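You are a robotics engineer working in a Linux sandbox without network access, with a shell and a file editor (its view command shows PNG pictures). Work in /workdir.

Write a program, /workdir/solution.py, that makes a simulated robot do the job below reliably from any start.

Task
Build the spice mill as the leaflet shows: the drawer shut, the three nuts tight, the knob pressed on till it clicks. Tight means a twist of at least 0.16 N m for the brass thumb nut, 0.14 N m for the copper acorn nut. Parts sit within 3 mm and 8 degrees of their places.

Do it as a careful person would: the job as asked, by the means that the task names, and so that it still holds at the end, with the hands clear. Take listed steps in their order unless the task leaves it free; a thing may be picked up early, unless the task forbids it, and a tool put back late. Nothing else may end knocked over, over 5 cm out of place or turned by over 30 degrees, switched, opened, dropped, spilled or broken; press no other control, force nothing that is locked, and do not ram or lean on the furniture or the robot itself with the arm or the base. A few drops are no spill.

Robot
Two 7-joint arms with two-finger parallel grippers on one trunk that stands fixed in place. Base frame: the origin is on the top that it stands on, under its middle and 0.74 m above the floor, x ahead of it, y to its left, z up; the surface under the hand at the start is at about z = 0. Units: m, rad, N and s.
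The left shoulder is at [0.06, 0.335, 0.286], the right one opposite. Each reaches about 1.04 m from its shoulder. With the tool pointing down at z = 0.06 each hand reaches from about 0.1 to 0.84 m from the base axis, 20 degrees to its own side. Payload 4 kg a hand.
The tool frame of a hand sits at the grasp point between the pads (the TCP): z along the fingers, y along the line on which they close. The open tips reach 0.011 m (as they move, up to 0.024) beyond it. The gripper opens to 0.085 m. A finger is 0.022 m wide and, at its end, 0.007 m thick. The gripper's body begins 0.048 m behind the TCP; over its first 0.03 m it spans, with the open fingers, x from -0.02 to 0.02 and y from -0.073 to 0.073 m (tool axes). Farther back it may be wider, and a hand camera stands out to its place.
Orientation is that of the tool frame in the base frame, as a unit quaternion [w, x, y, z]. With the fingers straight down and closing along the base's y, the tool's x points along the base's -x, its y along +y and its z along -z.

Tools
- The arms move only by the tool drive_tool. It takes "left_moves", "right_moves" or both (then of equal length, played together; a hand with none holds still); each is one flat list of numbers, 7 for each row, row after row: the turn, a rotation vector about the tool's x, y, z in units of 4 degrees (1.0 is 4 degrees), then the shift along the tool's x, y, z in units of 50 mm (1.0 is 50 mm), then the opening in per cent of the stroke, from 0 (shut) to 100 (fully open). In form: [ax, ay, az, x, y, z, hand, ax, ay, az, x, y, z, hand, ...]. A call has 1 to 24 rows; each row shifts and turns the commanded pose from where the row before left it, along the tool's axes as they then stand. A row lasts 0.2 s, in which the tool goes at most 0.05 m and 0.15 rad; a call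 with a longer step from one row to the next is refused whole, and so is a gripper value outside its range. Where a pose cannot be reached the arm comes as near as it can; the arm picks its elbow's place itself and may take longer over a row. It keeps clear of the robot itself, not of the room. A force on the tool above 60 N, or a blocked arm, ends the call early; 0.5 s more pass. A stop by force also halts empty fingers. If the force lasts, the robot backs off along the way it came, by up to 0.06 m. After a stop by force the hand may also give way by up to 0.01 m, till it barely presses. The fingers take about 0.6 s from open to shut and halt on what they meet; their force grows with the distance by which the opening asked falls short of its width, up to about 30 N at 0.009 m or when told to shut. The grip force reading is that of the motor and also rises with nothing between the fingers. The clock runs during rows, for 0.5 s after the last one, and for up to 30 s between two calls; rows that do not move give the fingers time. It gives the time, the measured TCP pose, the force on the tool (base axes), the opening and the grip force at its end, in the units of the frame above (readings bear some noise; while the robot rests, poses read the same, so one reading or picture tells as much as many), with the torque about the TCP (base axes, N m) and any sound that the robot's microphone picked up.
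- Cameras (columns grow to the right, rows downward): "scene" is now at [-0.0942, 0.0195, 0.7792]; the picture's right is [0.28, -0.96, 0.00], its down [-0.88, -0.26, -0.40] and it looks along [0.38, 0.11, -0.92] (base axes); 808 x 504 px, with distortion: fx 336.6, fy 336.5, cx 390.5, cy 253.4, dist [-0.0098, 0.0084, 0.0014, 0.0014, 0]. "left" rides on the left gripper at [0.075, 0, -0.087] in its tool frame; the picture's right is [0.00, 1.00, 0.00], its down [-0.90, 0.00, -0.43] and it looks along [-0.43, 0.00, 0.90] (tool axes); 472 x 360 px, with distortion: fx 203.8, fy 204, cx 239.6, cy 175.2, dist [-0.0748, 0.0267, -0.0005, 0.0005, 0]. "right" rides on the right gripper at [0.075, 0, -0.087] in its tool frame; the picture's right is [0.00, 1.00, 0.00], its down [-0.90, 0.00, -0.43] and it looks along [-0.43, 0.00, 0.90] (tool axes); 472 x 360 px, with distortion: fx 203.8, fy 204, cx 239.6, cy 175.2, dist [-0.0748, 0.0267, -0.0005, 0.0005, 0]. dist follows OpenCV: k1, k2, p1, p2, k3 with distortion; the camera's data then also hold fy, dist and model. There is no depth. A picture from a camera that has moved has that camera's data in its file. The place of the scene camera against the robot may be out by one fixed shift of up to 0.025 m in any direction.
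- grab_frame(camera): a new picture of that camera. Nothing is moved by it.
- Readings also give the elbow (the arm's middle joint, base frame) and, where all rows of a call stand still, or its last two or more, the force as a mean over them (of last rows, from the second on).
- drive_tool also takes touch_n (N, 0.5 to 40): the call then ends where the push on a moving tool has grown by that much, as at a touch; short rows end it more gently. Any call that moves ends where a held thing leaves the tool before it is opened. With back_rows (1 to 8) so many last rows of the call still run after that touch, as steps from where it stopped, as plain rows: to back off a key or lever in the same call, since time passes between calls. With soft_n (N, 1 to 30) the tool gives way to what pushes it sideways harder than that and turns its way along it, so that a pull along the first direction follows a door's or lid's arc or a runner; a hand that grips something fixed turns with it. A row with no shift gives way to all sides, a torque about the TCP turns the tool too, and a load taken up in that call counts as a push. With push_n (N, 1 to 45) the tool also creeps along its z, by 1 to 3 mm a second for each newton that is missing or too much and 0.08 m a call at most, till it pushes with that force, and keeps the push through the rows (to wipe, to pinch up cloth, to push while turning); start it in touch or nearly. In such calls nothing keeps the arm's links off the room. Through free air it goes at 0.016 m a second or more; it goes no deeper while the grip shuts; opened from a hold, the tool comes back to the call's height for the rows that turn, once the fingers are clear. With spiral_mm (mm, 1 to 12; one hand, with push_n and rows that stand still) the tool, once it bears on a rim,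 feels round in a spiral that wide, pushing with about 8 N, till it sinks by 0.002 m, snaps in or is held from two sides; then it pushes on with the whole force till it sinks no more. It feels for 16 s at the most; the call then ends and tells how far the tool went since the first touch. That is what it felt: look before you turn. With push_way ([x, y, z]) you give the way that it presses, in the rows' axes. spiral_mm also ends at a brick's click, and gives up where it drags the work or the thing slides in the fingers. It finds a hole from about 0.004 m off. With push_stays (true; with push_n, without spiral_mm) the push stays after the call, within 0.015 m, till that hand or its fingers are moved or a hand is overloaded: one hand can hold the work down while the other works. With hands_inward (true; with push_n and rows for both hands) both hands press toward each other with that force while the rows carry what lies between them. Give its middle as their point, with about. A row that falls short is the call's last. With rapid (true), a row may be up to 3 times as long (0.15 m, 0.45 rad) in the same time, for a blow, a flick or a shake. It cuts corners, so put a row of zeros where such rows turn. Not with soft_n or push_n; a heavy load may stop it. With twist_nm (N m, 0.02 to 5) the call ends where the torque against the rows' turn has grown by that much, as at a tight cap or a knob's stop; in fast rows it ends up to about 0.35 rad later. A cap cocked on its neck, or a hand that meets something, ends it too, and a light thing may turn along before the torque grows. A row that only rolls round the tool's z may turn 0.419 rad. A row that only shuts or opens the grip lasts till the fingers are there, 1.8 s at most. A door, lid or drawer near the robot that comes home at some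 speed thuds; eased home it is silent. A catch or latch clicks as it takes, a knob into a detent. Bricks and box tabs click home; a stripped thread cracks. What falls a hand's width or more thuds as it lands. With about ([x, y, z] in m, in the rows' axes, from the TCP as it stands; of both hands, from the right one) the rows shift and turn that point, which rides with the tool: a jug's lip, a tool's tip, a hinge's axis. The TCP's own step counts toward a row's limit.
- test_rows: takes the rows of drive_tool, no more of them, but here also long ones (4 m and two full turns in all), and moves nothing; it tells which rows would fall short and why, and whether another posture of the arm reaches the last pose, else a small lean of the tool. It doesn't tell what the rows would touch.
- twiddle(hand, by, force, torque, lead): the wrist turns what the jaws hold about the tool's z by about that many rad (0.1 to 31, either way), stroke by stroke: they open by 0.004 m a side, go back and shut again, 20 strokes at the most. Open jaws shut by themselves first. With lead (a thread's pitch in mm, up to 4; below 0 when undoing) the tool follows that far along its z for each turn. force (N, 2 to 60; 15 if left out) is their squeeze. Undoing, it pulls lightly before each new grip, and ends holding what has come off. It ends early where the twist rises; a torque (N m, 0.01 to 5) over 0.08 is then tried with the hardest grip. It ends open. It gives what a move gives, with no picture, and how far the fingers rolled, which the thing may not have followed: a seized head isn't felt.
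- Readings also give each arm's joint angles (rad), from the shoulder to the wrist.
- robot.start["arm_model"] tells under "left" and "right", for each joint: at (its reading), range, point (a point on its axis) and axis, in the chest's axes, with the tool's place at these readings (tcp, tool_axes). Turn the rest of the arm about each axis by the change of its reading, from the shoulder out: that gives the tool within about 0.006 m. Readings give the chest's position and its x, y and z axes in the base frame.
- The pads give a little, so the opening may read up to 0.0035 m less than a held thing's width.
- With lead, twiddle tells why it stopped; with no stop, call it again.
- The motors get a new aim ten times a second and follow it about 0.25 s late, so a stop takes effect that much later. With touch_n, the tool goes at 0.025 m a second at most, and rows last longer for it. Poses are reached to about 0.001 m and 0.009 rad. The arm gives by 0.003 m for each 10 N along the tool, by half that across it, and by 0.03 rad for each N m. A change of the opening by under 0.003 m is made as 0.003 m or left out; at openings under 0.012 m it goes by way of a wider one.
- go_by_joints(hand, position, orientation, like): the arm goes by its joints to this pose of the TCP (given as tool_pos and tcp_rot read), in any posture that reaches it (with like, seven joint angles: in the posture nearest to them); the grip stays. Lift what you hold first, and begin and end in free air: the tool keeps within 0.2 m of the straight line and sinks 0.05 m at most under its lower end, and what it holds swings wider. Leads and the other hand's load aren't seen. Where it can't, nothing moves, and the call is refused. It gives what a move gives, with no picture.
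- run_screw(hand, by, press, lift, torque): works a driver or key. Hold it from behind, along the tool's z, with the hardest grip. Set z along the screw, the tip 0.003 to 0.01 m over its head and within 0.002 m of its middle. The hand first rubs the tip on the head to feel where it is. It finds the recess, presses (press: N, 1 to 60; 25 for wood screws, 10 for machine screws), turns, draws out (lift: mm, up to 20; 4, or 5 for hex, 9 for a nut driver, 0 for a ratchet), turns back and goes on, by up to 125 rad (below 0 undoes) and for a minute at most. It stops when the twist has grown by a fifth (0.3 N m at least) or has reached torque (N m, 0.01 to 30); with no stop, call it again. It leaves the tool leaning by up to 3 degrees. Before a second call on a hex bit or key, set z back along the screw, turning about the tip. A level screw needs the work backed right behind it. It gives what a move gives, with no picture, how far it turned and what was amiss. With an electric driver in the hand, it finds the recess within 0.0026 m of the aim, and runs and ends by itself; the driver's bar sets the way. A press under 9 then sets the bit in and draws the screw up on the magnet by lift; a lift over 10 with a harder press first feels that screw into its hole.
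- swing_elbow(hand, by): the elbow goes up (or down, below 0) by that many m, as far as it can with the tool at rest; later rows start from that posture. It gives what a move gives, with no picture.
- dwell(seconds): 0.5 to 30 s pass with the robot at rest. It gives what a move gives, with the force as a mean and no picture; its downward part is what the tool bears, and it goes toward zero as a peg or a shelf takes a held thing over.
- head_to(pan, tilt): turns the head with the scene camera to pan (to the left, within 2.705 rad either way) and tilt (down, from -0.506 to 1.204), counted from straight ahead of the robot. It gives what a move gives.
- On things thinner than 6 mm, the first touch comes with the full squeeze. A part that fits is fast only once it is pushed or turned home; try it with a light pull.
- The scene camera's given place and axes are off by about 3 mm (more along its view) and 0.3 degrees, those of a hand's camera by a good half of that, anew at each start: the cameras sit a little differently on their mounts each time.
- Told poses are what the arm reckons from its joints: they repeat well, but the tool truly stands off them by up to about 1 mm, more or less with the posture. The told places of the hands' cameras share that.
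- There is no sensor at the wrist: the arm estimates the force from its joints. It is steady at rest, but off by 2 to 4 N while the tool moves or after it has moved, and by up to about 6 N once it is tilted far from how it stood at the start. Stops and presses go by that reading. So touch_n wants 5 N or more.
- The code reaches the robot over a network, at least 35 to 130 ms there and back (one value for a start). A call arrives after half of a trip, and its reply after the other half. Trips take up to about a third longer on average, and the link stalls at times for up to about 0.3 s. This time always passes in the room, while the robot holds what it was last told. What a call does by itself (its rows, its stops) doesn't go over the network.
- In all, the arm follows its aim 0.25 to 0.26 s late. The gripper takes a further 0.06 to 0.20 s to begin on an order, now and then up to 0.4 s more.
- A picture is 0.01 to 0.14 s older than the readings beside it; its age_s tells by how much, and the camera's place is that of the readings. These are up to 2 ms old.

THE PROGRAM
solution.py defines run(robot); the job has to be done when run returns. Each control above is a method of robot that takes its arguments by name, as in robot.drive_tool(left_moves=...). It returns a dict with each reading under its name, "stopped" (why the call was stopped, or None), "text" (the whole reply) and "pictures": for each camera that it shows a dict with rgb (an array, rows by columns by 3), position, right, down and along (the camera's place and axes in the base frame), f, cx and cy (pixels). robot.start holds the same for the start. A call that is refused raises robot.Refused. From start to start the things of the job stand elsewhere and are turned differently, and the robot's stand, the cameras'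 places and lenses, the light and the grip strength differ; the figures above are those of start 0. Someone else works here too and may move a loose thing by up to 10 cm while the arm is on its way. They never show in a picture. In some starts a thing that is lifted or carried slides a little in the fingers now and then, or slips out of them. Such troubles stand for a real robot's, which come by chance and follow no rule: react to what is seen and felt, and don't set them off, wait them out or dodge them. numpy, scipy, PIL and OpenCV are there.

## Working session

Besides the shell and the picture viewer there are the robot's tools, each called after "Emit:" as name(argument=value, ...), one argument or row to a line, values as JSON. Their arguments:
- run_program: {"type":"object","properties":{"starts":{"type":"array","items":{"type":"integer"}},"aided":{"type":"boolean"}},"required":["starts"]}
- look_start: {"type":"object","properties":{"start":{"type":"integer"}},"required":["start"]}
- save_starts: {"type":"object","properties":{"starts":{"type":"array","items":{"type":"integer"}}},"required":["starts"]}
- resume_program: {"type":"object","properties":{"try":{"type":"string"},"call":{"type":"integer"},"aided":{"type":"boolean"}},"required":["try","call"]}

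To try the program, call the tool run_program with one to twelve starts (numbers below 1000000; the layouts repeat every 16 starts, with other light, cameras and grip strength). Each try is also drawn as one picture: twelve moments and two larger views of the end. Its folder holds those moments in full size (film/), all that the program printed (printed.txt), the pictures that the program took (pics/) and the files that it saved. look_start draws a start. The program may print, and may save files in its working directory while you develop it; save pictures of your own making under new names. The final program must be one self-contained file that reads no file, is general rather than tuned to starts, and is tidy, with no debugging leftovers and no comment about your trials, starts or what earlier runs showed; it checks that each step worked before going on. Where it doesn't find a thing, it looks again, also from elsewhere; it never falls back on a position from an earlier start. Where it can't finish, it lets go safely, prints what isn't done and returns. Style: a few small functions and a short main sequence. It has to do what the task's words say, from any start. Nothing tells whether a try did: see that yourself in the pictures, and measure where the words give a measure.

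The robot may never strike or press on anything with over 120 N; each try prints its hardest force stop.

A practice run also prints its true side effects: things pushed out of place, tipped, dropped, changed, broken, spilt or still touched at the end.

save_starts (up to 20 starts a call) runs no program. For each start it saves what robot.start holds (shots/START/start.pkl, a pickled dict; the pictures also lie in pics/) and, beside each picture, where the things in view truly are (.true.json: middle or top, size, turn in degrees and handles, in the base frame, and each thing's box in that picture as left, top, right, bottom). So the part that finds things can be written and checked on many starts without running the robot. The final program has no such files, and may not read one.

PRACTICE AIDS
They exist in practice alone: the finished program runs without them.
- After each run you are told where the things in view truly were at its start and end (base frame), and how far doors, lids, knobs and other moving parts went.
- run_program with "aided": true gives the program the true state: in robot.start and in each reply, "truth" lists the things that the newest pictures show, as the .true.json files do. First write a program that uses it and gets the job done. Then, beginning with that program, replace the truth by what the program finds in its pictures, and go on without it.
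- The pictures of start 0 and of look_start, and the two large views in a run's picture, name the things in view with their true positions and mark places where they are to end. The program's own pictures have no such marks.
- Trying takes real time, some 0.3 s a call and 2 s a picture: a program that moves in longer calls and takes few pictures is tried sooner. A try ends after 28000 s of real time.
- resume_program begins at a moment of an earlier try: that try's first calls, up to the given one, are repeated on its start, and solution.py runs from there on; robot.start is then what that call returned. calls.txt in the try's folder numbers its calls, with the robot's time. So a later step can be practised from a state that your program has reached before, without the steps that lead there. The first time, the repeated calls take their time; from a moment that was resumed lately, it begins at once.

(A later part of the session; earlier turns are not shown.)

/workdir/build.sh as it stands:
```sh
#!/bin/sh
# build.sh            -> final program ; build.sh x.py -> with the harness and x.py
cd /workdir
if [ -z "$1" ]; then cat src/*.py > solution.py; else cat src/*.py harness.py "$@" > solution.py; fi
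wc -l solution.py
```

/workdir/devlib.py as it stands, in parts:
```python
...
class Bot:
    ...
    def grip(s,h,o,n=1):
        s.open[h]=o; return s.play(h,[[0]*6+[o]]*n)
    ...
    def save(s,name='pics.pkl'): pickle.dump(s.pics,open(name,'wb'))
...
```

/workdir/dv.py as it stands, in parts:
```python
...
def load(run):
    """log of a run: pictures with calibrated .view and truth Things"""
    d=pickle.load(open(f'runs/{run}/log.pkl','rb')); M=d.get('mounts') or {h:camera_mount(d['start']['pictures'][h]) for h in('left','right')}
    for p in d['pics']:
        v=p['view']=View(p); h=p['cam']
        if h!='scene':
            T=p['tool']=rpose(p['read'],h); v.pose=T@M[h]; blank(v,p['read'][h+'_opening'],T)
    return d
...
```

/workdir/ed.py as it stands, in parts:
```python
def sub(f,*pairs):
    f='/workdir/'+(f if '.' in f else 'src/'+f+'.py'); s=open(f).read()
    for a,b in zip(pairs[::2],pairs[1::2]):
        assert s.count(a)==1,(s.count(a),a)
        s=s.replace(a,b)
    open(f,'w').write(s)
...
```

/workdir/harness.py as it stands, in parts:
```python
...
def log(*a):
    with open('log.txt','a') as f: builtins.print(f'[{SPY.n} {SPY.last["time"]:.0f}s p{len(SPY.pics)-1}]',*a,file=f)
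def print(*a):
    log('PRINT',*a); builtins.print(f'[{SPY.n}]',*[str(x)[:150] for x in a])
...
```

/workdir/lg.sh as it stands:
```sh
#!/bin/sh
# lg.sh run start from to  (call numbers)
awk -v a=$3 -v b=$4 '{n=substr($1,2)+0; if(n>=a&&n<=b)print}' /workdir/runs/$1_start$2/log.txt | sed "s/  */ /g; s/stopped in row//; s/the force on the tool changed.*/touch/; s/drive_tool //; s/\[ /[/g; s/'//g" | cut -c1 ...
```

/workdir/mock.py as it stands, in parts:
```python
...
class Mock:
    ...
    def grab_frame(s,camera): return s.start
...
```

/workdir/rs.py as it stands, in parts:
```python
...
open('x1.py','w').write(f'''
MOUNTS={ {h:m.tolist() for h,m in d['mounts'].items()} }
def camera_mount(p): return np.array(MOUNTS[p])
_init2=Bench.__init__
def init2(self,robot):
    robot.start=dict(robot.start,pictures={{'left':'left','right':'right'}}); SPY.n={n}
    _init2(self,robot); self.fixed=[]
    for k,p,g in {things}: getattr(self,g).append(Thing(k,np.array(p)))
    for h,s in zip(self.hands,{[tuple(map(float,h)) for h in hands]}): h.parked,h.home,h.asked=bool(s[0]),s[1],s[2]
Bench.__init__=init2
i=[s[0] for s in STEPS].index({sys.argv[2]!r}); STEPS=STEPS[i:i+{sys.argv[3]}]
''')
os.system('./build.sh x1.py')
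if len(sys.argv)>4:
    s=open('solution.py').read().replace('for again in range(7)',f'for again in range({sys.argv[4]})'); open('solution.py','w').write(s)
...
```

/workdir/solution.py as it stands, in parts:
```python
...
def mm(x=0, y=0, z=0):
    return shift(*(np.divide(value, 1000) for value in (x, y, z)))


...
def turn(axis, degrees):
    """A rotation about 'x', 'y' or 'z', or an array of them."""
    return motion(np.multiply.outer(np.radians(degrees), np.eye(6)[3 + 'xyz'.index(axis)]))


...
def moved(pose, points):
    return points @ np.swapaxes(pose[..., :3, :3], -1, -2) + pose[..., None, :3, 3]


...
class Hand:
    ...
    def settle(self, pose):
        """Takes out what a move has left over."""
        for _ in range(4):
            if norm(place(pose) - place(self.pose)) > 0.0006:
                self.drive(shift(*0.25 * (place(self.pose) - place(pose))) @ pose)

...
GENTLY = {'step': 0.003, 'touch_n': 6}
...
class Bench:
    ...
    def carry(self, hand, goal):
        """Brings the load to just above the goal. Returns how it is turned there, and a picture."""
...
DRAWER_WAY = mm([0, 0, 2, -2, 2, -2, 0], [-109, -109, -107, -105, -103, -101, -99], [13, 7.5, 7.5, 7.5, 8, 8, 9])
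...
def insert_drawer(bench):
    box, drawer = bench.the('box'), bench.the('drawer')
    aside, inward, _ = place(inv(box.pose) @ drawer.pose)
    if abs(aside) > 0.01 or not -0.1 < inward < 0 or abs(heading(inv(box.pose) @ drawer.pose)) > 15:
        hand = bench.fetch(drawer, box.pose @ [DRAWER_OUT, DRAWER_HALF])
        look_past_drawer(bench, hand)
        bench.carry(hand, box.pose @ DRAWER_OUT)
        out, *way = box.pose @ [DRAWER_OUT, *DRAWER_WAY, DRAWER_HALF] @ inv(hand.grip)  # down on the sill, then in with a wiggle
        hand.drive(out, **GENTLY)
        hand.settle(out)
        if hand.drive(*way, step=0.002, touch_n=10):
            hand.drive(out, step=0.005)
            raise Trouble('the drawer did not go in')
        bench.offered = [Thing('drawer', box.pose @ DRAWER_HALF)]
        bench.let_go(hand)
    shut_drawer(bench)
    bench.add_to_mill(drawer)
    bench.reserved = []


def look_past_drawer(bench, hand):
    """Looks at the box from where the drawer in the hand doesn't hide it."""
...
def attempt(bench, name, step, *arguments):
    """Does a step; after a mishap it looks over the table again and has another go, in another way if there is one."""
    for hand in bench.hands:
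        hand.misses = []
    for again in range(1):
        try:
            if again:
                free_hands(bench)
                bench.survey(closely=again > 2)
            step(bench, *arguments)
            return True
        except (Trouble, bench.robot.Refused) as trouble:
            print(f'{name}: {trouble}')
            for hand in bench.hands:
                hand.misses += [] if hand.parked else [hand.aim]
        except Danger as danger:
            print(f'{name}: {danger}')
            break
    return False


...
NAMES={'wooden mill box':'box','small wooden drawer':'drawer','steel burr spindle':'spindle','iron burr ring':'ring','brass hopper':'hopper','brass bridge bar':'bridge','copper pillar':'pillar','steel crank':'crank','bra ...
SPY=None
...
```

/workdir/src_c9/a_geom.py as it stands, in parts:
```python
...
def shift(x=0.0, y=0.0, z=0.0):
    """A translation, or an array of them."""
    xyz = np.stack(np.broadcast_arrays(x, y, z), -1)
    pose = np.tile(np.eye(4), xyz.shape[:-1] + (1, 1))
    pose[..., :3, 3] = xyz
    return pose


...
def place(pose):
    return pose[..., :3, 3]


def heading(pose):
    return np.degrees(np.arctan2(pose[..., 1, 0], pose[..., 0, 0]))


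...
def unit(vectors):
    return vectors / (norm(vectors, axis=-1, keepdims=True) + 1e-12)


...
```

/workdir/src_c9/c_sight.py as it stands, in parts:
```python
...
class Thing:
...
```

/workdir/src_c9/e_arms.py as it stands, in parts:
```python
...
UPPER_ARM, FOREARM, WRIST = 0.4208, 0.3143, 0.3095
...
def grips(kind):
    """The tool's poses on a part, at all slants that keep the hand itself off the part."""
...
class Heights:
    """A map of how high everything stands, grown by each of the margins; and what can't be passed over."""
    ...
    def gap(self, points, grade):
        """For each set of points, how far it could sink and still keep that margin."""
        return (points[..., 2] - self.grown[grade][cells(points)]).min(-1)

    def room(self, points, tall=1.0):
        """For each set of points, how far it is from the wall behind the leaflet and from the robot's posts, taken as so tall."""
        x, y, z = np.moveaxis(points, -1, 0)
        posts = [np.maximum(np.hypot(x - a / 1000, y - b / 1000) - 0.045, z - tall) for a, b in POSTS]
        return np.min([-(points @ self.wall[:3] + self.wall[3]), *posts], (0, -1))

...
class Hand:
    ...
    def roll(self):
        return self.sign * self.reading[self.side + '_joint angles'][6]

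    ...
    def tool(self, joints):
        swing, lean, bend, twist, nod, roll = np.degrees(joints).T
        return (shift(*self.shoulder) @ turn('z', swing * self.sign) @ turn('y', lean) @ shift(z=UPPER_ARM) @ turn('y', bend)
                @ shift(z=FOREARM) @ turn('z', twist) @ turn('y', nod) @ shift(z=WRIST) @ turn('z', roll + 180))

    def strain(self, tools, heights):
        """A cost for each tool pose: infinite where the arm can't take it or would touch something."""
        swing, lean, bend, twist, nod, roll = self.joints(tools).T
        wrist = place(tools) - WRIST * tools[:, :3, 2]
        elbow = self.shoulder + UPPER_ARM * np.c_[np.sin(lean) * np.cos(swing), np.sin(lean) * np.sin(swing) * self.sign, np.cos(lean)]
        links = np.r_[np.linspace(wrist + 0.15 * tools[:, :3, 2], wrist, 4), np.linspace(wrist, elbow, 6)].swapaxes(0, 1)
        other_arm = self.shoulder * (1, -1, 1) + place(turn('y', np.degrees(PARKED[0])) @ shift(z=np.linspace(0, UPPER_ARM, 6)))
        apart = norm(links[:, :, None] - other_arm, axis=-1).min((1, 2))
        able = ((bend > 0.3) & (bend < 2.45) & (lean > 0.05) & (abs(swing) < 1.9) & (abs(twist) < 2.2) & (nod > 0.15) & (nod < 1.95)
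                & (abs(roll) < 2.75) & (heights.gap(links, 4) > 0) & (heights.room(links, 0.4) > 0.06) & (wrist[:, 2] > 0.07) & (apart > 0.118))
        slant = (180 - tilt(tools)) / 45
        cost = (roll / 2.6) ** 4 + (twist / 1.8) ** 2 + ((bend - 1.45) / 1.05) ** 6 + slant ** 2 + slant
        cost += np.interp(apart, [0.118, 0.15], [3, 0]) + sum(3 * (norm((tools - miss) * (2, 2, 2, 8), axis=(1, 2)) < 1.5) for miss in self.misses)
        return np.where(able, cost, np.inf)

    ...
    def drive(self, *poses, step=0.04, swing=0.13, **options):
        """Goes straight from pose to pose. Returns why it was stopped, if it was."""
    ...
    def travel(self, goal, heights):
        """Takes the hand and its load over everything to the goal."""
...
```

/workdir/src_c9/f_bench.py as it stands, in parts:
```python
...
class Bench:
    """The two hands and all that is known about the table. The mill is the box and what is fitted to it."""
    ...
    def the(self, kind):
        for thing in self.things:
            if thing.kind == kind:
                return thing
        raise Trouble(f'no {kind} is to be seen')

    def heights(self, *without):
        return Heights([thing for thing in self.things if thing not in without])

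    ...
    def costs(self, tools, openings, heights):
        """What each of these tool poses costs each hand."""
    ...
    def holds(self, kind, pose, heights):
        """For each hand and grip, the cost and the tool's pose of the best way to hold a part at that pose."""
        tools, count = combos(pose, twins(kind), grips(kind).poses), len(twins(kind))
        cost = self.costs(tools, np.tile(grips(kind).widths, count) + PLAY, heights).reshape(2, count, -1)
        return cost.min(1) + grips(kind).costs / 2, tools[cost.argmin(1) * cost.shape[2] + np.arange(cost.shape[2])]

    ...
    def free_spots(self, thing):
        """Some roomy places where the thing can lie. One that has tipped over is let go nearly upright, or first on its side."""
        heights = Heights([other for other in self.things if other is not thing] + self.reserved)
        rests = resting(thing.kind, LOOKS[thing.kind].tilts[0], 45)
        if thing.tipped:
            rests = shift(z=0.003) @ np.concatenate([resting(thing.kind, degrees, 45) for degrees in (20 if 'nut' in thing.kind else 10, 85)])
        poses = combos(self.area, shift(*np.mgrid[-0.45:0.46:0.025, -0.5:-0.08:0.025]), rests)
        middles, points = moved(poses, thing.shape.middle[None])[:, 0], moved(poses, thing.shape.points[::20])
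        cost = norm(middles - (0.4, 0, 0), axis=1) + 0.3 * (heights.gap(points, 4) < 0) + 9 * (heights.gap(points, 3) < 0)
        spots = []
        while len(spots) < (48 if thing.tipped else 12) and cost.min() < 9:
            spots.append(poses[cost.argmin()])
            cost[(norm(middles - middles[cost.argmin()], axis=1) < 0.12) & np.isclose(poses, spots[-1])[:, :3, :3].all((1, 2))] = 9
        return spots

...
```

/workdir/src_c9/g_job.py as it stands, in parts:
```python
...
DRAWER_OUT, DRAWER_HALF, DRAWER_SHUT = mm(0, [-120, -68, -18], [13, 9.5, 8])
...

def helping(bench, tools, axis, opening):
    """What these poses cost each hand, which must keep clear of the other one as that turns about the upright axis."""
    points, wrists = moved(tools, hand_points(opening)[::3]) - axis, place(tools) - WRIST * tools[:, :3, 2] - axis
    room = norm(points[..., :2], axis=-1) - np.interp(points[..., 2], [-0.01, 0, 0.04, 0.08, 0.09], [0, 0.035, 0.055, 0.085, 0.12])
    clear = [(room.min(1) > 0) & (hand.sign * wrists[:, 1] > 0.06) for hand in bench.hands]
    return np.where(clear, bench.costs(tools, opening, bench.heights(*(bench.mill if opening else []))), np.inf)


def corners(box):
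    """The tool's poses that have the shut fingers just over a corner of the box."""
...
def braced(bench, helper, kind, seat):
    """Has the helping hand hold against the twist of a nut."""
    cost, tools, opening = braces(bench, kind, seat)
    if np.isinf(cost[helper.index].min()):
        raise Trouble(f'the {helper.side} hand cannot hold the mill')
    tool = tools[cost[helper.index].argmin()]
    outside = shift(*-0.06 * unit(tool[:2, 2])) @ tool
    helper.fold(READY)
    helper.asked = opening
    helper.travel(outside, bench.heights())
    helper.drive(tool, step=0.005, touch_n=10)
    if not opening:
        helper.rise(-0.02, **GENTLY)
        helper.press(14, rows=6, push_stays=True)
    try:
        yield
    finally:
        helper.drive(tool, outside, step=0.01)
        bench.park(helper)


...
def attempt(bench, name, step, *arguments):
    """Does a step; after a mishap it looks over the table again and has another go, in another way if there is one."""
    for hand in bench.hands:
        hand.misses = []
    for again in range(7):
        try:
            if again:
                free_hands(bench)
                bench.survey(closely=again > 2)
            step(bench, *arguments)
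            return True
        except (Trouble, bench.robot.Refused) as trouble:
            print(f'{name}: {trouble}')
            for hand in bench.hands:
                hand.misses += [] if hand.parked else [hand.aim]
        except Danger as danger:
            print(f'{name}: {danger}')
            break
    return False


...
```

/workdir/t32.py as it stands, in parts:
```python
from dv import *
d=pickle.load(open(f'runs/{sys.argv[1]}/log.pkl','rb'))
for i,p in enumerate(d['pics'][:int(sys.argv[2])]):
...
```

```bash
cd /workdir && cut -c1-330 runs/047_start88/log.txt | head -60; ls runs/047_start88/pics
```

```text
[648 1303s p-1] STEP second thumb nut tight
[649 1305s p-1]    CALL left drive_tool 1 [0.4103, -0.1303, 0.1844] 0 [1.133, 0.747, 0.426, 1.199, -0.298, 1.248, -1.299] [0.187, 0.0723, 0.5931] [-1.0, -0.5, -0.9]
[650 1310s p-1]    CALL left drive_tool 22 [0.4109, -0.1298, 0.2095] 0 [0.927, 0.716, 0.023, 1.127, -0.017, 1.3, 0.131] [0.2298, 0.1129, 0.604] [-1.2, -0.1, 0.1]
[651 1310s p-1]    CALL left drive_tool 1 [0.41, -0.1305, 0.2093] 0 [0.935, 0.714, 0.026, 1.131, -0.012, 1.297, 0.122] [0.2281, 0.112, 0.6041] [-1.0, 0.1, -0.8]
[652 1310s p0]   see_mill 0.36 err [-0.2  0.9 -0.3] yaw -0.3
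[653 1312s p0]    CALL left drive_tool 1 [0.4098, -0.1306, 0.2095] 0 [0.934, 0.714, 0.026, 1.131, -0.012, 1.297, 0.122] [0.2281, 0.112, 0.6041] [-1.1, 0.0, -1.0]
[654 1317s p0]    CALL left drive_tool 20 [0.4101, -0.1304, 0.1493] 0 [0.925, 0.768, 0.016, 1.227, -0.016, 1.148, 0.127] [0.2399, 0.0998, 0.588] [-1.0, -0.2, -0.1]
[655 1319s p0]    CALL right go_by_joints 0 [0.4747, -0.3714, 0.3527] 0 [-0.073, 0.246, 0.035, 1.424, -0.003, 1.468, 0.007] [0.162, -0.3431, 0.694] [1.3, 1.5, 0.2]
[656 1321s p0]    CALL right drive_tool 1 [0.4754, -0.3715, 0.3531] 0 [-0.079, 0.251, 0.035, 1.419, -0.009, 1.471, 0.012] [0.164, -0.3431, 0.693] [-0.2, 1.5, -0.4]
[657 1326s p0]    CALL right drive_tool 24 [0.5591, -0.2224, 0.179] 31 [0.042, 0.923, 0.01, 0.956, -0.297, 1.721, -0.433] [0.3949, -0.3211, 0.54] [1.7, -1.3, 1.5]
[658 1329s p0]    drive_tool right {} [0.5694, -0.1826, 0.1288] [2.8, 0.4, 0.1] 0.0 stopped in row 7 (right hand): the arm was blocked (hand on something outside); the commanded pose i    
[658 1329s p0]    CALL right drive_tool 7 [0.5694, -0.1826, 0.1288] 40 [0.072, 1.143, -0.002, 0.728, -0.374, 1.852, -0.579] [0.4421, -0.3081, 0.4602] [2.8, 0.4, 0.1]
[658 1329s p0] time: 1329.0
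left_tool_pos: [0.4102, -0.1305, 0.1495]
left_tcp_rot: [0.001, 0.869, -0.495, -0.002]
left_ft_force: [-1.1, -0.3, -0.1]
left_torque: [-0.07, -0.3, 0.12]
left_opening: 0.0339
left_grasp_force: 0.1
left_joint angles: [0.925, 0.768, 0.016, 1.227, -0.016, 1.148, 0.127]
left_elbow: [0.2399, 0.0998, 0.588]
right_tool_pos: [0.5694, -0.1826, 0.1288]
right_tcp_rot: [-0.086, 0.911, -0.237, -0.327]
right_ft_force: [2.8, 0.4, 0.1]
right_torque: [-0.28, 0.04, 0.31]
right_opening: 0.0
right_grasp_force: 26.8
right_joint angles: [0.072, 1.143, -0.002, 0.728, -0.374, 1.852, -0.579]
right_elbow: [0.4421, -0.3081, 0.4602]
right joints allow a turn about the tool's z of: [2.618, -4.014]
the right wrist leant on something, up to 36 N
chest position: [0.0001, 0.0, 0.2857]
chest axes: [[1.0, 0.0, 0.0], [0.0, 1.0, 0.0], [0.0, 0.0, 1.0]]
head pan, tilt: [0.508, 1.093]
hardest press of base, trunk or arm so far: 31 N
stops so far: 1
stopped in row 7 (right hand): the arm was blocked (hand on something outside); the commanded pose is now the measured one
[661 1329s p3] PRINT second thumb nut tight: the right arm was held up on its way
[661 1329s p3] PRINT Not done: second thumb nut tight
[662 1330s p3]    CALL right drive_tool 1 [0.5694, -0.1826, 0.1287] 40 [0.072, 1.145, -0.002, 0.726, -0.374, 1.854, -0.579] [0.4421, -0.3081, 0.4602] [2.8, 0.4, 0.2]
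[663 1331s p3]    CALL right drive_tool 1 [0.5694, -0.1826, 0.1288] 40 [0.072, 1.145, -0.002, 0.726, -0.374, 1.854, -0.579] [0.4421, -0.3081, 0.4602] [2.8, 0.4, 0.0]
[664 1333s p3]    CALL right drive_tool 1 [0.5694, -0.1826, 0.1287] 40 [0.072, 1.145, -0.002, 0.726, -0.374, 1.854, -0.579] [0.4421, -0.3081, 0.4602] [2.9, 0.4, -0.1]
[665 1334s p3]    CALL right drive_tool 1 [0.5695, -0.1824, 0.1446] 40 [0.072, 1.127, -0.003, 0.712, -0.375, 1.881, -0.592] [0.4389, -0.3079, 0.4669] [3.2, -1.2, -0.7]
[666 1339s p3]    CALL right drive_tool 24 [0.4886, -0.3451, 0.3369] 6 [-0.063, 0.342, 0.021, 1.347, -0.061, 1.532, -0.079] [0.2, -0.344, 0.6821] [1.2, 1.5, -0.9]
[667 1340s p3]    CALL right drive_tool 4 [0.476, -0.3715, 0.3532] 0 [-0.086, 0.251, 0.024, 1.415, -0.009, 1.475, 0.014] [0.1639, -0.3439, 0.693] [0.2, 1.4, 0.9]
[668 1341s p3]    CALL right drive_tool 1 [0.4749, -0.3718, 0.3532] 0 [-0.082, 0.246, 0.024, 1.424, 0.0, 1.468, 0.009] [0.162, -0.3441, 0.6939] [1.2, 1.2, 0.1]
[669 1343s p3]    CALL right go_by_joints 0 [0.427, -0.3666, 0.7569] 54 [-0.077, -0.201, 0.023, 0.901, -0.002, 1.499, 0.0] [-0.024, -0.329, 0.6979] [-0.2, 1.2, -1.2]
[670 1344s p3]    CALL left drive_tool 1 [0.4101, -0.1305, 0.1495] 0 [0.925, 0.768, 0.016, 1.227, -0.014, 1.148, 0.127] [0.2399, 0.0998, 0.588] [-1.1, -0.3, -0.1]
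[671 1346s p3]    CALL left drive_tool 5 [0.4103, -0.1303, 0.1951] 0 [0.922, 0.726, 0.012, 1.155, -0.012, 1.262, 0.126] [0.2331, 0.1109, 0.6011] [-0.8, -0.2, -0.4]
[672 1347s p3]    CALL left drive_tool 1 [0.4103, -0.1303, 0.1948] 0 [0.923, 0.726, 0.012, 1.155, -0.012, 1.262, 0.126] [0.2329, 0.111, 0.6] [-0.7, -0.2, -0.4]
[673 1348s p3]    CALL left drive_tool 1 [0.4107, -0.1304, 0.2053] 0 [0.922, 0.717, 0.012, 1.136, -0.01, 1.286, 0.124] [0.231, 0.113, 0.603] [-0.8, 0.2, -0.2]
[674 1354s p3]    CALL left drive_tool 24 [0.4872, 0.2536, 0.3237] 0 [0.363, 0.3, 0.264, 1.452, -0.079, 1.4, 0.084] [0.1799, 0.29, 0.6873] [-2.1, -0.8, -1.3]
[675 1356s p3]    CALL left drive_tool 8 [0.4752, 0.3709, 0.3528] 0 [0.206, 0.251, 0.415, 1.435, -0.105, 1.471, 0.11] [0.166, 0.314, 0.6932] [-0.9, -0.8, 0.3]
[676 1356s p3]    CALL left drive_tool 1 [0.4756, 0.3724, 0.3529] 0 [0.208, 0.255, 0.415, 1.431, -0.098, 1.475, 0.106] [0.1679, 0.313, 0.692] [-0.3, -0.7, 0.2]
[677 1359s p3]    CALL left go_by_joints 0 [0.427, 0.3668, 0.7572] 54 [-0.089, -0.197, 0.012, 0.892, -0.002, 1.508, 0.009] [-0.0229, 0.328, 0.6981] [-0.4, 1.6, 1.2]
[677 1359s p3] END cpu 3.50403737
704_left.json
704_left.png
708_left.json
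708_left.png
715_scene.json
715_scene.png
716_left.json
716_left.png
717_right.json
717_right.png
```

```bash
cd /workdir && python -c "
from PIL import Image
a=Image.open('runs/047_start88/pics/715_scene.png').convert('RGB');b=Image.open('runs/047_start88/pics/717_right.png').convert('RGB');c=Image.open('runs/047_start88/film/08_1221s.png').convert('RGB') if 0 else None
im=Image.new('RGB',(808+472,504));im.paste(a,(0,0));im.paste(b,(808,0));im.save('v/a.png')"; ls runs/047_start88/film
```

```text
00_0s.png
01_44s.png
02_81s.png
03_154s.png
04_225s.png
05_316s.png
06_467s.png
07_653s.png
08_893s.png
09_1044s.png
10_1221s.png
11_1359s.png
```

View /workdir/v/a.png

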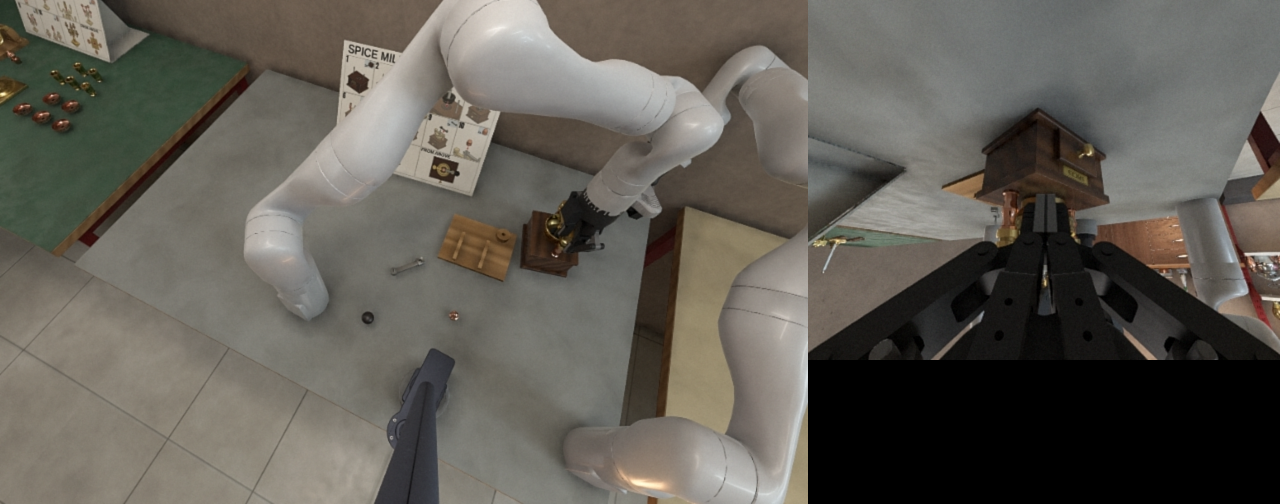

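View /workdir/runs/047_start88/film.png

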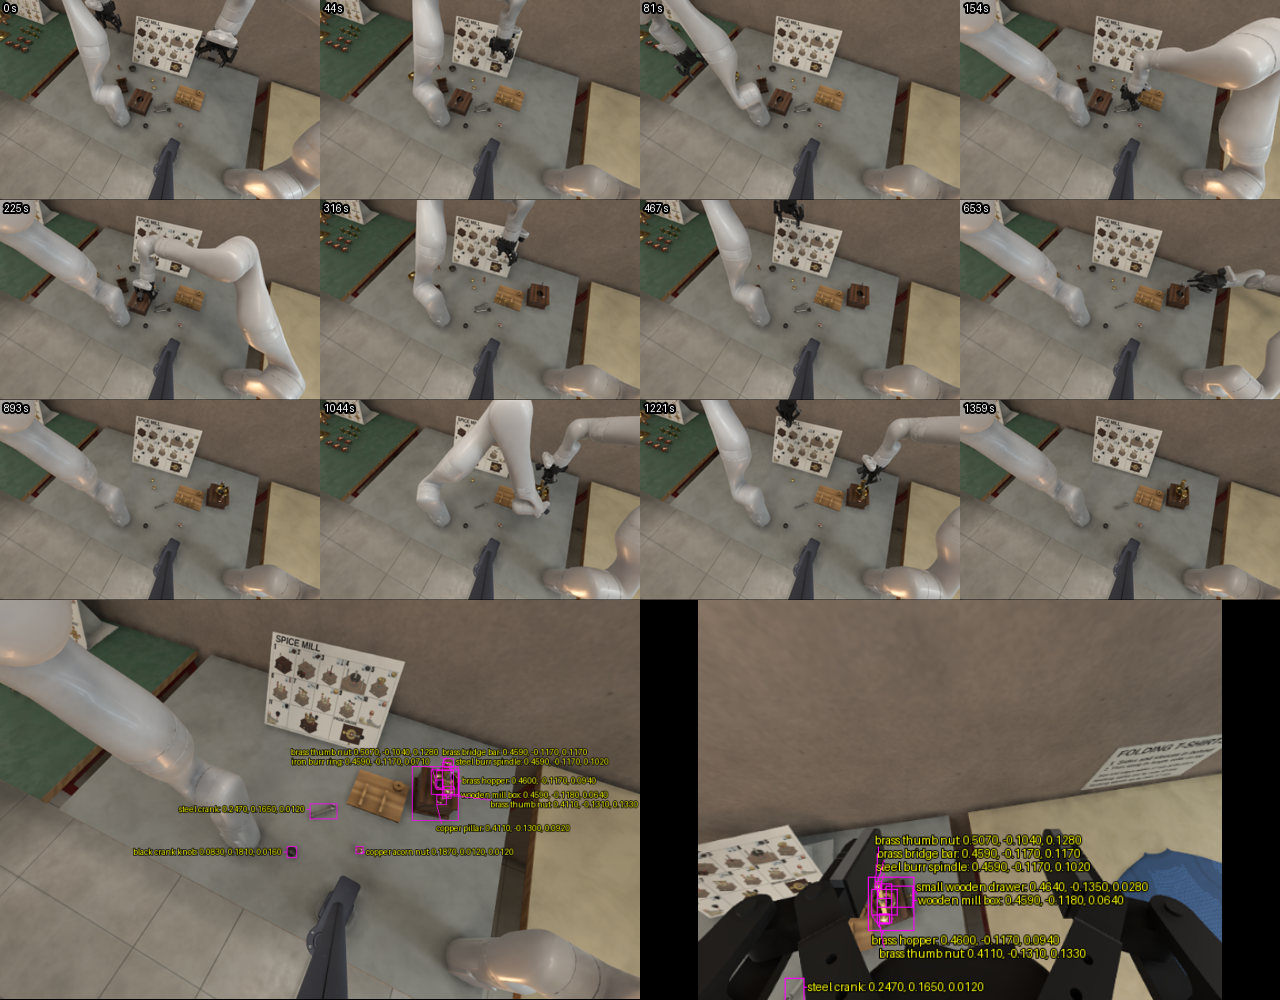

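```bash
cd /workdir && cat dv.py | head -40; cat > t60.py <<'E'
from dv import *
import pickle
d=pickle.load(open('runs/046_start88/log.pkl','rb'))
n,things,hands=d['marks']['second thumb nut tight']
T=[Thing(k,np.array(p)) for k,p,g in things]
H=Heights(T)
pose=shift(0.5694, -0.1826, 0.1288); pose[:3,:3]=Rotation.from_quat(np.roll([-0.086, 0.911, -0.237, -0.327],-1)).as_matrix()
w=place(pose)-WRIST*pose[:3,2]
print(w,H.room(w[None,None]), H.room((w+np.r_[0.06*unit(pose[:2,2]),0])[None,None]))
E
python t60.py
```

```text
import os; os.environ["OPENBLAS_NUM_THREADS"]="1"; os.environ["OMP_NUM_THREADS"]="1"; import cv2; cv2.setNumThreads(1)
import sys,glob,pickle,time,json
for f in sorted(glob.glob('/workdir/src/[a-y]*.py')): exec(compile(open(f).read(),f,'exec'))
from vw import gam,bgr,grid,up
np.set_printoptions(precision=4,suppress=True,linewidth=170)
NAMES={'wooden mill box':'box','small wooden drawer':'drawer','steel burr spindle':'spindle','iron burr ring':'ring','brass hopper':'hopper','brass bridge bar':'bridge','copper pillar':'pillar','steel crank':'crank','brass thumb nut':'thumb nut','copper acorn nut':'acorn nut','black crank knob':'knob','wooden parts board':'board','leaflet':'leaflet'}
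def tthing(t,sg=1):
    k=NAMES[t['name']]
    if k=='leaflet': return Thing(k,shift(*t['centre'][:2])@turn('z',t['yaw'])@shift(y=-.0965))
    return Thing(k,shift(*t['centre'])@turn('z',t['yaw'])@turn('x',sg*t['tilt'])@shift(*-SHAPES[k].middle))
def draw(p,v,things,others=(),f=4,size=None,col=(0,255,0),centre=None):
    E=[expected_edges(t,v,others) for t in things]; pt=np.concatenate([e[0] for e in E]); w=np.concatenate([e[2] for e in E])
    px=v.pixels(pt); c=v.pixels(things[0].middle if centre is None else centre)
    if size is None:
        r=max(14,1.25*max(abs((px-c).real).max(),abs((px-c).imag).max())) if len(px) else 50; size=380; f=size/2/r
    M=np.float32([[f,0,size/2-f*c.real],[0,f,size/2-f*c.imag]])
    im=cv2.warpAffine(gam(bgr(p),0.75),M,(size,size),flags=cv2.INTER_CUBIC)
    for q in (px-c)*f+size/2*(1+1j): cv2.circle(im,(int(q.real*8),int(q.imag*8)),6,col,-1,cv2.LINE_AA,3)
    return im
def label(im,s): cv2.putText(im,s,(4,16),0,0.5,(0,255,255),1,cv2.LINE_AA); return im

def rpose(d,h):
    q=list(d[h+'_tcp_rot']); T=shift(*d[h+'_tool_pos']); T[:3,:3]=Rotation.from_quat(q[1:]+q[:1]).as_matrix(); return T
def shot(s):
    d=pickle.load(open(f'shots/{s}/start.pkl','rb')); P=[d['pictures'][c] for c in('scene','left','right')]; V=[View(P[0])]
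    for h,p in zip(('left','right'),P[1:]):
        v=View(p); v.pose=rpose(d,h)@camera_mount(p); V.append(v)
        blank(v,.0853,rpose(d,h))
    T={}
    for c in('scene','left','right'):
        for t in json.load(open(f'shots/{s}/pics/000_{c}.true.json'))['things']: T[t['name'],tuple(t['centre'])]=t
    return d,P,V,list(T.values())

def load(run):
    """log of a run: pictures with calibrated .view and truth Things"""
    d=pickle.load(open(f'runs/{run}/log.pkl','rb')); M=d.get('mounts') or {h:camera_mount(d['start']['pictures'][h]) for h in('left','right')}
    for p in d['pics']:
        v=p['view']=View(p); h=p['cam']
        if h!='scene':
            T=p['tool']=rpose(p['read'],h); v.pose=T@M[h]; blank(v,p['read'][h+'_opening'],T)
[ 0.7411 -0.279   0.3676] [0.0521] [0.0995]
```

```bash
cd /workdir && ./lg.sh 046 92 60 150 200 | tail -22; ./lg.sh 046 92 293 400 200 | head -30; cat > t60.py <<'E'
from dv import *
import pickle
d=pickle.load(open('runs/046_start92/log.pkl','rb'))
n,things,hands=d['marks']['drawer in and shut']
class R: start=d['start']
b=Bench(R); b.fixed=[]
for k,p,g in things: getattr(b,g).append(Thing(k,np.array(p))); print(k,g,np.array(p)[:3,3],heading(np.array(p)).round())
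box,dr=b.the('box'),b.the('drawer')
H=b.heights(dr)
for g in box.pose@[DRAWER_OUT,DRAWER_HALF]:
    c,t=b.holds('drawer',g,H); print(c.round(1))
print(grips('drawer').costs.round(1))
E
python t60.py
```

```text
[75 174s p14] pick spindle 0.36 moved [-1.2 -0.8 0. ] 0.4 err [-1.4 -0. -0.8] tilt 96.9/97
[79 177s p15] pick spindle 0.40 moved [0.9 -0.4 0. ] 0.3 err [-0.5 -0.4 -0.8] tilt 96.9/97
[83 182s p15] pick spindle right cost 2.8 tilt 8 w 0.0099 F 28.3 [0.4361 0.1312 0.0478]
[87 188s p16] see_load spindle = err [-0.6 -0.1 0.6] tilt 95.0/97
[90 192s p16] right {touch_n: 6} [0.1414, 0.1338, 0.0285] [-1.3, -1.0, 0.0] 0.0099  5 (right hand): touch
[90 192s p16] lower left 0.7 tilt 6
[94 196s p17] put_down spindle 0.39 moved [-0.3 1.4 0. ] 0.3 err [-0.6 0.3 0.2] tilt 97.0/97
[94 196s p17] put_down [0.1395 0.0739 0.0171]
[99 204s p18] pick thumb nut 0.46 moved [-0.6 -1.1 0. ] 0.0 err [-1.2 -0. -0.8]
[103 208s p19] pick thumb nut 0.48 moved [0.4 0.4 0. ] 0.0 err [-0.8 0.4 -0.8]
[111 216s p19] pick thumb nut right cost 0.0 tilt 0 w 0.0224 F 27.8 [0.3679 0.1066 0.0484]
[115 220s p20] see_load thumb nut = err [-0.8 -0.4 0.2] tilt 0.3/1
[120 225s p20] lower left -0.1 tilt 0
[124 229s p21] put_down thumb nut 0.49 moved [0.2 0.4 0. ] 0.1 err [-0.9 0.9 -0.4]
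[124 229s p21] put_down [0.464 0.0475 0. ]
[135 247s p22] pick box 0.49 moved [0.5 0.2 0. ] 0.0 err [-0.1 0.3 -0.7] yaw 0.2
[139 250s p23] pick box 0.47 moved [0.3 0.2 0. ] 0.1 err [0.3 0.5 -0.7] yaw 0.1
[147 259s p23] pick box left cost 0.2 tilt 0 w 0.0336 F 27.6 [0.4199 0.2779 0.1019]
[293 517s p45] inspect drawer tilt 0 r 0.35 err [-0.2 0.1 0.4] yaw 0.0
[314 563s p48] inspect spindle tilt 96 r 0.37 err [-0.5 0.6 0.2] tilt 96.3/97
[314 563s p48] survey 14
[327 595s p49] pick drawer 0.40 moved [1.2 -0.4 0. ] 0.0 err [1. -0.3 0.4] yaw 0.1
[331 598s p50] pick drawer 0.37 moved [-3.9 0.5 0. ] 0.2 err [-2.9 0.3 0.4] yaw -0.1
[335 604s p50] pick drawer left cost 6.0 tilt 0 w 0.056 F 27.4 [0.0711 -0.1437 0.0533]
[338 613s p50] drift left [0.831, 0.693, -0.836, 2.059, 0.787, 0.738, 0.209]
[339 614s p50] joints swing_elbow left [1.176, 0.543, -0.316, 2.07, 0.309, 0.567, 0.672]
[341 615s p51] see_load drawer = err [0.7 0.4 2.5] yaw 0.5
[345 620s p51] left {touch_n: 6} [0.1228, -0.0344, 0.0335] [1.3, 0.3, 1.7] 0.056  6 (left hand): touch
[345 620s p51] lower left 2.1 tilt 0
[349 623s p52] put_down drawer 0.36 moved [1.8 1.8 0. ] 0.0 err [2.6 2.3 -0.5] yaw 0.5
[349 623s p52] put_down [0.1108 -0.0455 0. ]
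[361 652s p53] pick drawer 0.44 moved [-3. -3. 0.] 0.1 err [-0.4 -0.7 -0.5] yaw 0.4
[365 656s p54] pick drawer 0.39 moved [-0.2 -0.5 0. ] 0.2 err [-0.6 -1.1 -0.5] yaw 0.6
[371 664s p54] pick drawer right cost 0.8 tilt 0 w 0.056 F 27.9 [0.1188 -0.038 0.0521]
[374 672s p54] joints swing_elbow right [0.639, 0.7, -0.168, 1.466, 0.131, 0.983, 1.513]
[376 672s p55] see_mill 0.46 err [0.2 -1.1 -0.1] yaw 0.2
[380 679s p56] see_load drawer = err [0.8 -1.1 -0.1] yaw 0.3
[393 703s p57] see_mill 0.41 err [-0.4 0.2 -0.6] yaw -0.4
[393 703s p57] see_drawer 51.7 err [0.8 -2. 1.4] yaw 0.6 tilt 0.0/5
robot fixed [0. 0. 0.] 0.0
leaflet fixed [0.5651 0.0951 0.    ] -91.0
board loose [ 0.4067 -0.0573 -0.0001] -59.0
drawer loose [0.184  0.2927 0.0002] -102.0
hopper loose [ 0.5498  0.5206 -0.0008] -92.0
bridge loose [ 0.3586 -0.0711  0.0182] -60.0
ring loose [ 0.4115  0.4294 -0.0004] -91.0
spindle loose [0.1388 0.0753 0.0171] 178.0
crank loose [ 0.2645 -0.0359  0.0003] 116.0
knob loose [ 0.317  -0.2268  0.0005] -91.0
pillar loose [ 0.2185  0.5089 -0.0001] 88.0
pillar loose [ 0.3616  0.331  -0.0001] 88.0
acorn nut loose [ 0.2127 -0.1466  0.0006] 91.0
thumb nut loose [ 0.3795 -0.305  -0.0005] -94.0
thumb nut loose [0.4641 0.0479 0.    ] -91.0
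box mill [0.3597 0.1196 0.    ] -135.0
box reserved [0.36 0.12 0.  ] -135.0
drawer reserved [0.2751 0.2049 0.013 ] -135.0
[[inf inf inf inf inf inf inf inf inf inf inf inf inf inf inf inf inf inf inf inf inf inf inf inf inf inf 0.8 1.8 inf inf inf inf inf inf]
 [inf 0.6 1.  0.  0.4 1.  0.8 1.8 1.9 2.9 inf inf inf inf inf inf inf inf inf inf inf inf inf inf inf inf 0.8 1.8 0.3 0.7 1.3 1.2 1.5 inf]]
[[inf inf inf inf inf inf inf inf inf inf inf inf inf inf inf inf inf inf inf inf inf inf inf inf inf inf inf inf 3.4 3.7 4.4 inf inf inf]
 [3.3 1.  2.  1.1 1.4 2.1 inf inf inf inf inf inf inf inf inf inf inf inf inf inf inf inf inf inf inf inf inf inf 3.3 3.6 4.3 3.4 4.5 3.9]]
[1.4 0.3 1.  0.  0.7 2.  0.3 2.3 0.7 2.7 1.  1.7 3.  2.  5.  3.3 4.  3.3 4.  5.  2.  1.  1.7 3.  0.7 2.7 0.3 2.3 0.  0.7 2.  0.3 1.  1.4]
```

```bash
cd /workdir && cat ed.py | head -20; python - <<'E'
from ed import *
sub('f_bench',"""        cost = norm(middles - (0.4, 0, 0), axis=1) + 0.3 * (heights.gap(points, 4) < 0) + 9 * (heights.gap(points, 3) < 0)
        spots = []
        while len(spots) < (48 if thing.tipped else 12) and cost.min() < 9:""",
"""        cost = norm(middles - (0.4, 0, 0), axis=1) + 0.3 * (heights.gap(points, 4) < 0) + 9 * (heights.gap(points, 3) < 0)
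        cost += np.interp(heights.room(middles[:, None]), [0.08, 0.16], [0.3, 0])
        spots = []
        while len(spots) < max(12, 3 * len(rests)) and cost.min() < 9:""")
sub('e_arms',"""        apart = norm(links[:, :, None] - other_arm, axis=-1).min((1, 2))
""","""        apart, room = norm(links[:, :, None] - other_arm, axis=-1).min((1, 2)), heights.room(links, 0.4)
""","(heights.room(links, 0.4) > 0.06)","(room > 0.063)",
"""        cost += np.interp(apart, [0.118, 0.15], [3, 0]) + sum(""","""        cost += np.interp(apart, [0.118, 0.15], [3, 0]) + np.interp(room, [0.063, 0.1], [3, 0])
        cost += sum(""")
sub('g_job',"""def helping(bench""","""def backed_off(tools):
    \"\"\"Where a helping hand comes from to take these poses.\"\"\"
    return shift(*-0.06 * unit(tools[..., :2, 2]).T) @ tools


def helping(bench""",
"""    clear = [(room.min(1) > 0) & (hand.sign * wrists[:, 1] > 0.06) for hand in bench.hands]
    return np.where(clear, bench.costs(tools, opening, bench.heights(*(bench.mill if opening else []))), np.inf)
""","""    clear = [(room.min(1) > 0) & (hand.sign * wrists[:, 1] > 0.06) for hand in bench.hands]
    heights = bench.heights(*(bench.mill if opening else []))
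    coming = [hand.strain(backed_off(tools), heights) for hand in bench.hands]
    return np.where(clear, np.maximum(bench.costs(tools, opening, heights), coming), np.inf)
""","""    outside = shift(*-0.06 * unit(tool[:2, 2])) @ tool
""","","helper.travel(outside,","helper.travel(backed_off(tool),","helper.drive(tool, outside,","helper.drive(tool, backed_off(tool),")
E
grep -n "def resting" -A12 src/d_find.py; ./lg.sh 046 84 178 260 200; (sh mk.sh > mk.out 2>&1 &)
```

```text
def sub(f,*pairs):
    f='/workdir/'+(f if '.' in f else 'src/'+f+'.py'); s=open(f).read()
    for a,b in zip(pairs[::2],pairs[1::2]):
        assert s.count(a)==1,(s.count(a),a)
        s=s.replace(a,b)
    open(f,'w').write(s)
def between(f,a,b,new):
    """replace from the start of a up to (not including) b"""
    f='/workdir/'+(f if '.' in f else 'src/'+f+'.py'); s=open(f).read(); assert s.count(a)==1,(s.count(a),a)
    i=s.index(a); j=s.index(b,i+1) if b else len(s)
    open(f,'w').write(s[:i]+new+s[j:])
23:def resting(kind, degrees, step):
24-    """The poses of such a thing that lies at this tilt with its middle over the origin, all round in steps."""
25-    shape = SHAPES[kind]
26-    pose = turn('x', degrees) @ shift(*-shape.middle)
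27-    pose[2, 3] -= moved(pose, shape.points)[:, 2].min()
28-    return all_round(360 if shape.round and degrees in (0, 180) else step) @ pose
29-
30-
31-def dark_hole(nut, views):
32-    """How much darker than its rim the nut's hole is, in the close views that should show it."""
33-    darkness = []
34-    for view in views:
35-        eye = moved(inv(nut.pose), place(view.pose))[0]
[178 316s p28] put_down box 0.47 moved [-0.4 -0.2 0. ] 0.1 err [-0.4 -0.2 -0.5] yaw -0.1
[178 316s p28] put_down [0.32 0. 0. ]
[178 316s p28] STEP drawer in and shut
[189 343s p28] joints swing_elbow right [1.033, 1.04, -0.223, 0.744, 0.194, 1.372, 2.199]
[191 344s p29] pick drawer 0.51 moved [1.9 -1.4 0. ] 0.2 err [0.9 -0.2 -0.2] yaw 0.2
[195 347s p30] pick drawer 0.55 moved [-0.2 -0.2 0. ] 0.3 err [0.7 -0.4 -0.2] yaw 0.5
[199 352s p30] pick drawer right cost 1.1 tilt 0 w 0.0564 F 29.9 [0.3585 0.2662 0.053 ]
[204 361s p31] see_mill 0.52 err [-0.2 -0.1 -0.2] yaw -0.3
[208 366s p32] see_load drawer = err [-0.3 -1.2 -0.8] yaw 0.8 tilt 0.4/1
[221 390s p33] see_mill 0.41 WIDE 0.19 err [0. 1.8 -1. ] yaw -2.9
[221 390s p33] see_drawer 48.4 err [-20.9 -20.4 3. ] yaw 2.1 tilt 0.0/6
[224 402s p33] right {touch_n: 6} [0.4053, 0.0898, 0.049] [-1.5, 0.3, 1.9] 0.0  6 (right hand): touch
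[225 407s p33] right {touch_n: 12} [0.365, 0.0438, 0.0498] [-0.7, 0.3, 3.3] 0.0  23 (right hand): touch
[230 412s p34] see_mill 0.23 WIDE 0.10 err [-14.1 30.8 -0.5] yaw 1.3
[230 412s p34] PRINT drawer in and shut: the drawer is not in the box
```

```bash
cd /workdir && cat > rd.py <<'E'
"""rd.py RUNDIR xfile : resume at the picture of the drawer over DRAWER_OUT"""
import sys,pickle,os
d=pickle.load(open(f'runs/{sys.argv[1]}/log.pkl','rb'))
i=[i for i,p in enumerate(d['pics']) if 'look_past_drawer' in p['why']][0]; p=d['pics'][i+1]
n=p['n']; hands=d['marks']['drawer in and shut'][2]
things=[(k,q.tolist(),'mill' if m else 'fixed' if k in('robot','leaflet') else 'loose') for k,q,m in p['things']]
(side,(kind,grip)),=p['loads'].items()
open('x1.py','w').write(f'''
MOUNTS={ {h:m.tolist() for h,m in d['mounts'].items()} }
def camera_mount(p): return np.array(MOUNTS[p])
_init2=Bench.__init__
def init2(self,robot):
    robot.start=dict(robot.start,pictures={{'left':'left','right':'right'}}); SPY.n={n}
    _init2(self,robot); self.fixed=[]
    for k,p,g in {things}: getattr(self,g).append(Thing(k,np.array(p)))
    for h,s in zip(self.hands,{[tuple(map(float,h)) for h in hands]}):
        h.parked,h.home=h.side!={side!r},s[1]
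        if not h.parked: h.asked,h.load,h.grip,h.width=0,self.the('drawer'),np.array({grip.tolist()}),0.056; self.H=h
Bench.__init__=init2
''')
os.system('./build.sh x1.py '+sys.argv[2])
s=open('solution.py').read().replace('for again in range(7)','for again in range(1)'); open('solution.py','w').write(s)
print('call',n,side)
E
cat > x4.py <<'E'
def tru(bench):
    T={NAMES.get(x['name']):x for x in bench.robot.grab_frame(camera=bench.H.side)['truth']}
    return T
def rel(b0,T):
    out=[]
    for k in('box','drawer'):
        if k in T:
            x=T[k]; out+=[k,(1000*moved(inv(b0),np.array(x['centre']))[0]).round(1),round((x['yaw']-heading(b0)+180)%360-180,1),x['tilt']]
    return out
END=mm(y=56)
WAYS={'A':DRAWER_WAY,
 'B':mm([0,0,0,2,2,-2,-2,3.5,3.5,-3.5,-3.5,0],[-109,-109,-105,-105,-103,-103,-101,-101,-99,-99,-97,-97],[13]+[7.7]*11),
 'C':mm([-2,-2,-2,3,2,0],[-58,-58,-50,-50,-46,-40],[13,7.5,7.7,7.7,8,9])@turn('z',[7,7,7,7,0,0])@inv(END)}
TRIALS=[('A',0),('B',0),('C',0),('A',1),('B',1),('C',1),('A',-3),('B',-3),('C',-3),('A',-1.5)]
def exp(bench):
    hand,box=bench.H,bench.the('box')
    for name,err in TRIALS:
        look_past_drawer(bench,hand)
        bench.carry(hand, box.pose @ DRAWER_OUT)
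        b0=box.pose.copy(); log('TRIAL',name,err,*rel(b0,{NAMES.get(x['name']):x for x in SPY.pics[-1]['truth']}))
        out,*way,half=box.pose@mm(err)@[DRAWER_OUT,*WAYS[name],DRAWER_HALF]@inv(hand.grip)
        hand.drive(out,**GENTLY); hand.settle(out)
        hand.drive(*way,step=0.002,touch_n=10); log('  T mouth',*rel(b0,tru(bench)),hand.reading[hand.side+'_ft_force'])
        hand.drive(half,step=0.002,touch_n=10); log('  T half',*rel(b0,tru(bench)),hand.reading[hand.side+'_ft_force'])
        hand.drive(half@hand.grip@mm(y=-60)@inv(hand.grip),step=0.004); log('  T out',*rel(b0,tru(bench)))
        hand.drive(half@hand.grip@mm(y=-90)@inv(hand.grip),step=0.01)
STEPS=[('exp',exp)]
def free_hands(b): pass
E
python rd.py 046_start84 x4.py
```

```text
1804 solution.py
call 208 right
```

Emit:
resume_program(
  try="046_start84",
  call=208,
  aided=true,
)

```text
start 84: the program ran to its end; ended at 447 s after 45 calls; force stops 0; side effects: ml drawer is still touched; picture: runs/048_start84/film.png
truly, at the start (base frame, m): wooden mill box middle [0.213, -0.017, 0.064], turned -168.0 degrees; small wooden drawer middle [0.371, 0.27, 0.02], turned -76.0 degrees; steel burr spindle middle [0.297, 0.019, 0.047], turned -127.0 degrees; iron burr ring middle [0.167, 0.311, 0.011], turned 100.0 degrees; brass hopper middle [0.394, 0.437, 0.019], turned -4.0 degrees; brass bridge bar middle [0.36, -0.202, 0.022], turned -92.0 degrees; copper pillar middle [0.474, 0.183, 0.02], turned -101.0 degrees; copper pillar middle [0.247, 0.117, 0.02], turned 68.0 degrees; steel crank middle [0.489, -0.01, 0.012], turned 41.0 degrees; brass thumb nut middle [0.263, -0.289, 0.008], turned 109.0 degrees; brass thumb nut middle [0.348, 0.139, 0.008], turned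 -51.0 degrees; copper acorn nut middle [0.384, 0.024, 0.012], turned -102.0 degrees; black crank knob middle [0.189, -0.21, 0.016], turned -10.0 degrees; wooden parts board middle [0.408, -0.216, 0.011], turned -92.0 degrees; leaflet middle [0.662, 0.064, 0.133], turned -97.0 degrees
truly, at the end (base frame, m): wooden mill box middle [0.161, -0.203, 0.095], turned 142.0 degrees; small wooden drawer middle [0.218, -0.132, 0.084], turned 141.0 degrees; steel burr spindle middle [0.178, 0.206, 0.01], turned 86.0 degrees; iron burr ring middle [0.167, 0.311, 0.011], turned 100.0 degrees; brass hopper middle [0.394, 0.437, 0.019], turned -4.0 degrees; brass bridge bar middle [0.36, -0.202, 0.022], turned -92.0 degrees; copper pillar middle [0.474, 0.183, 0.02], turned -101.0 degrees; copper pillar middle [0.247, 0.117, 0.02], turned 68.0 degrees; steel crank middle [0.489, -0.01, 0.012], turned 41.0 degrees; brass thumb nut middle [0.263, -0.289, 0.008], turned 109.0 degrees; brass thumb nut middle [0.348, 0.139, 0.008], turned -51.0 degrees; copper acorn nut middle [0.44, 0.023, 0.012], turned -133.0 degrees; black crank knob middle [0.189, -0.21, 0.016], turned -10.0 degrees; wooden parts board middle [0.408, -0.216, 0.011], turned -92.0 degrees
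[253] exp: the mill is no longer where it was
[253] Not done: exp
```

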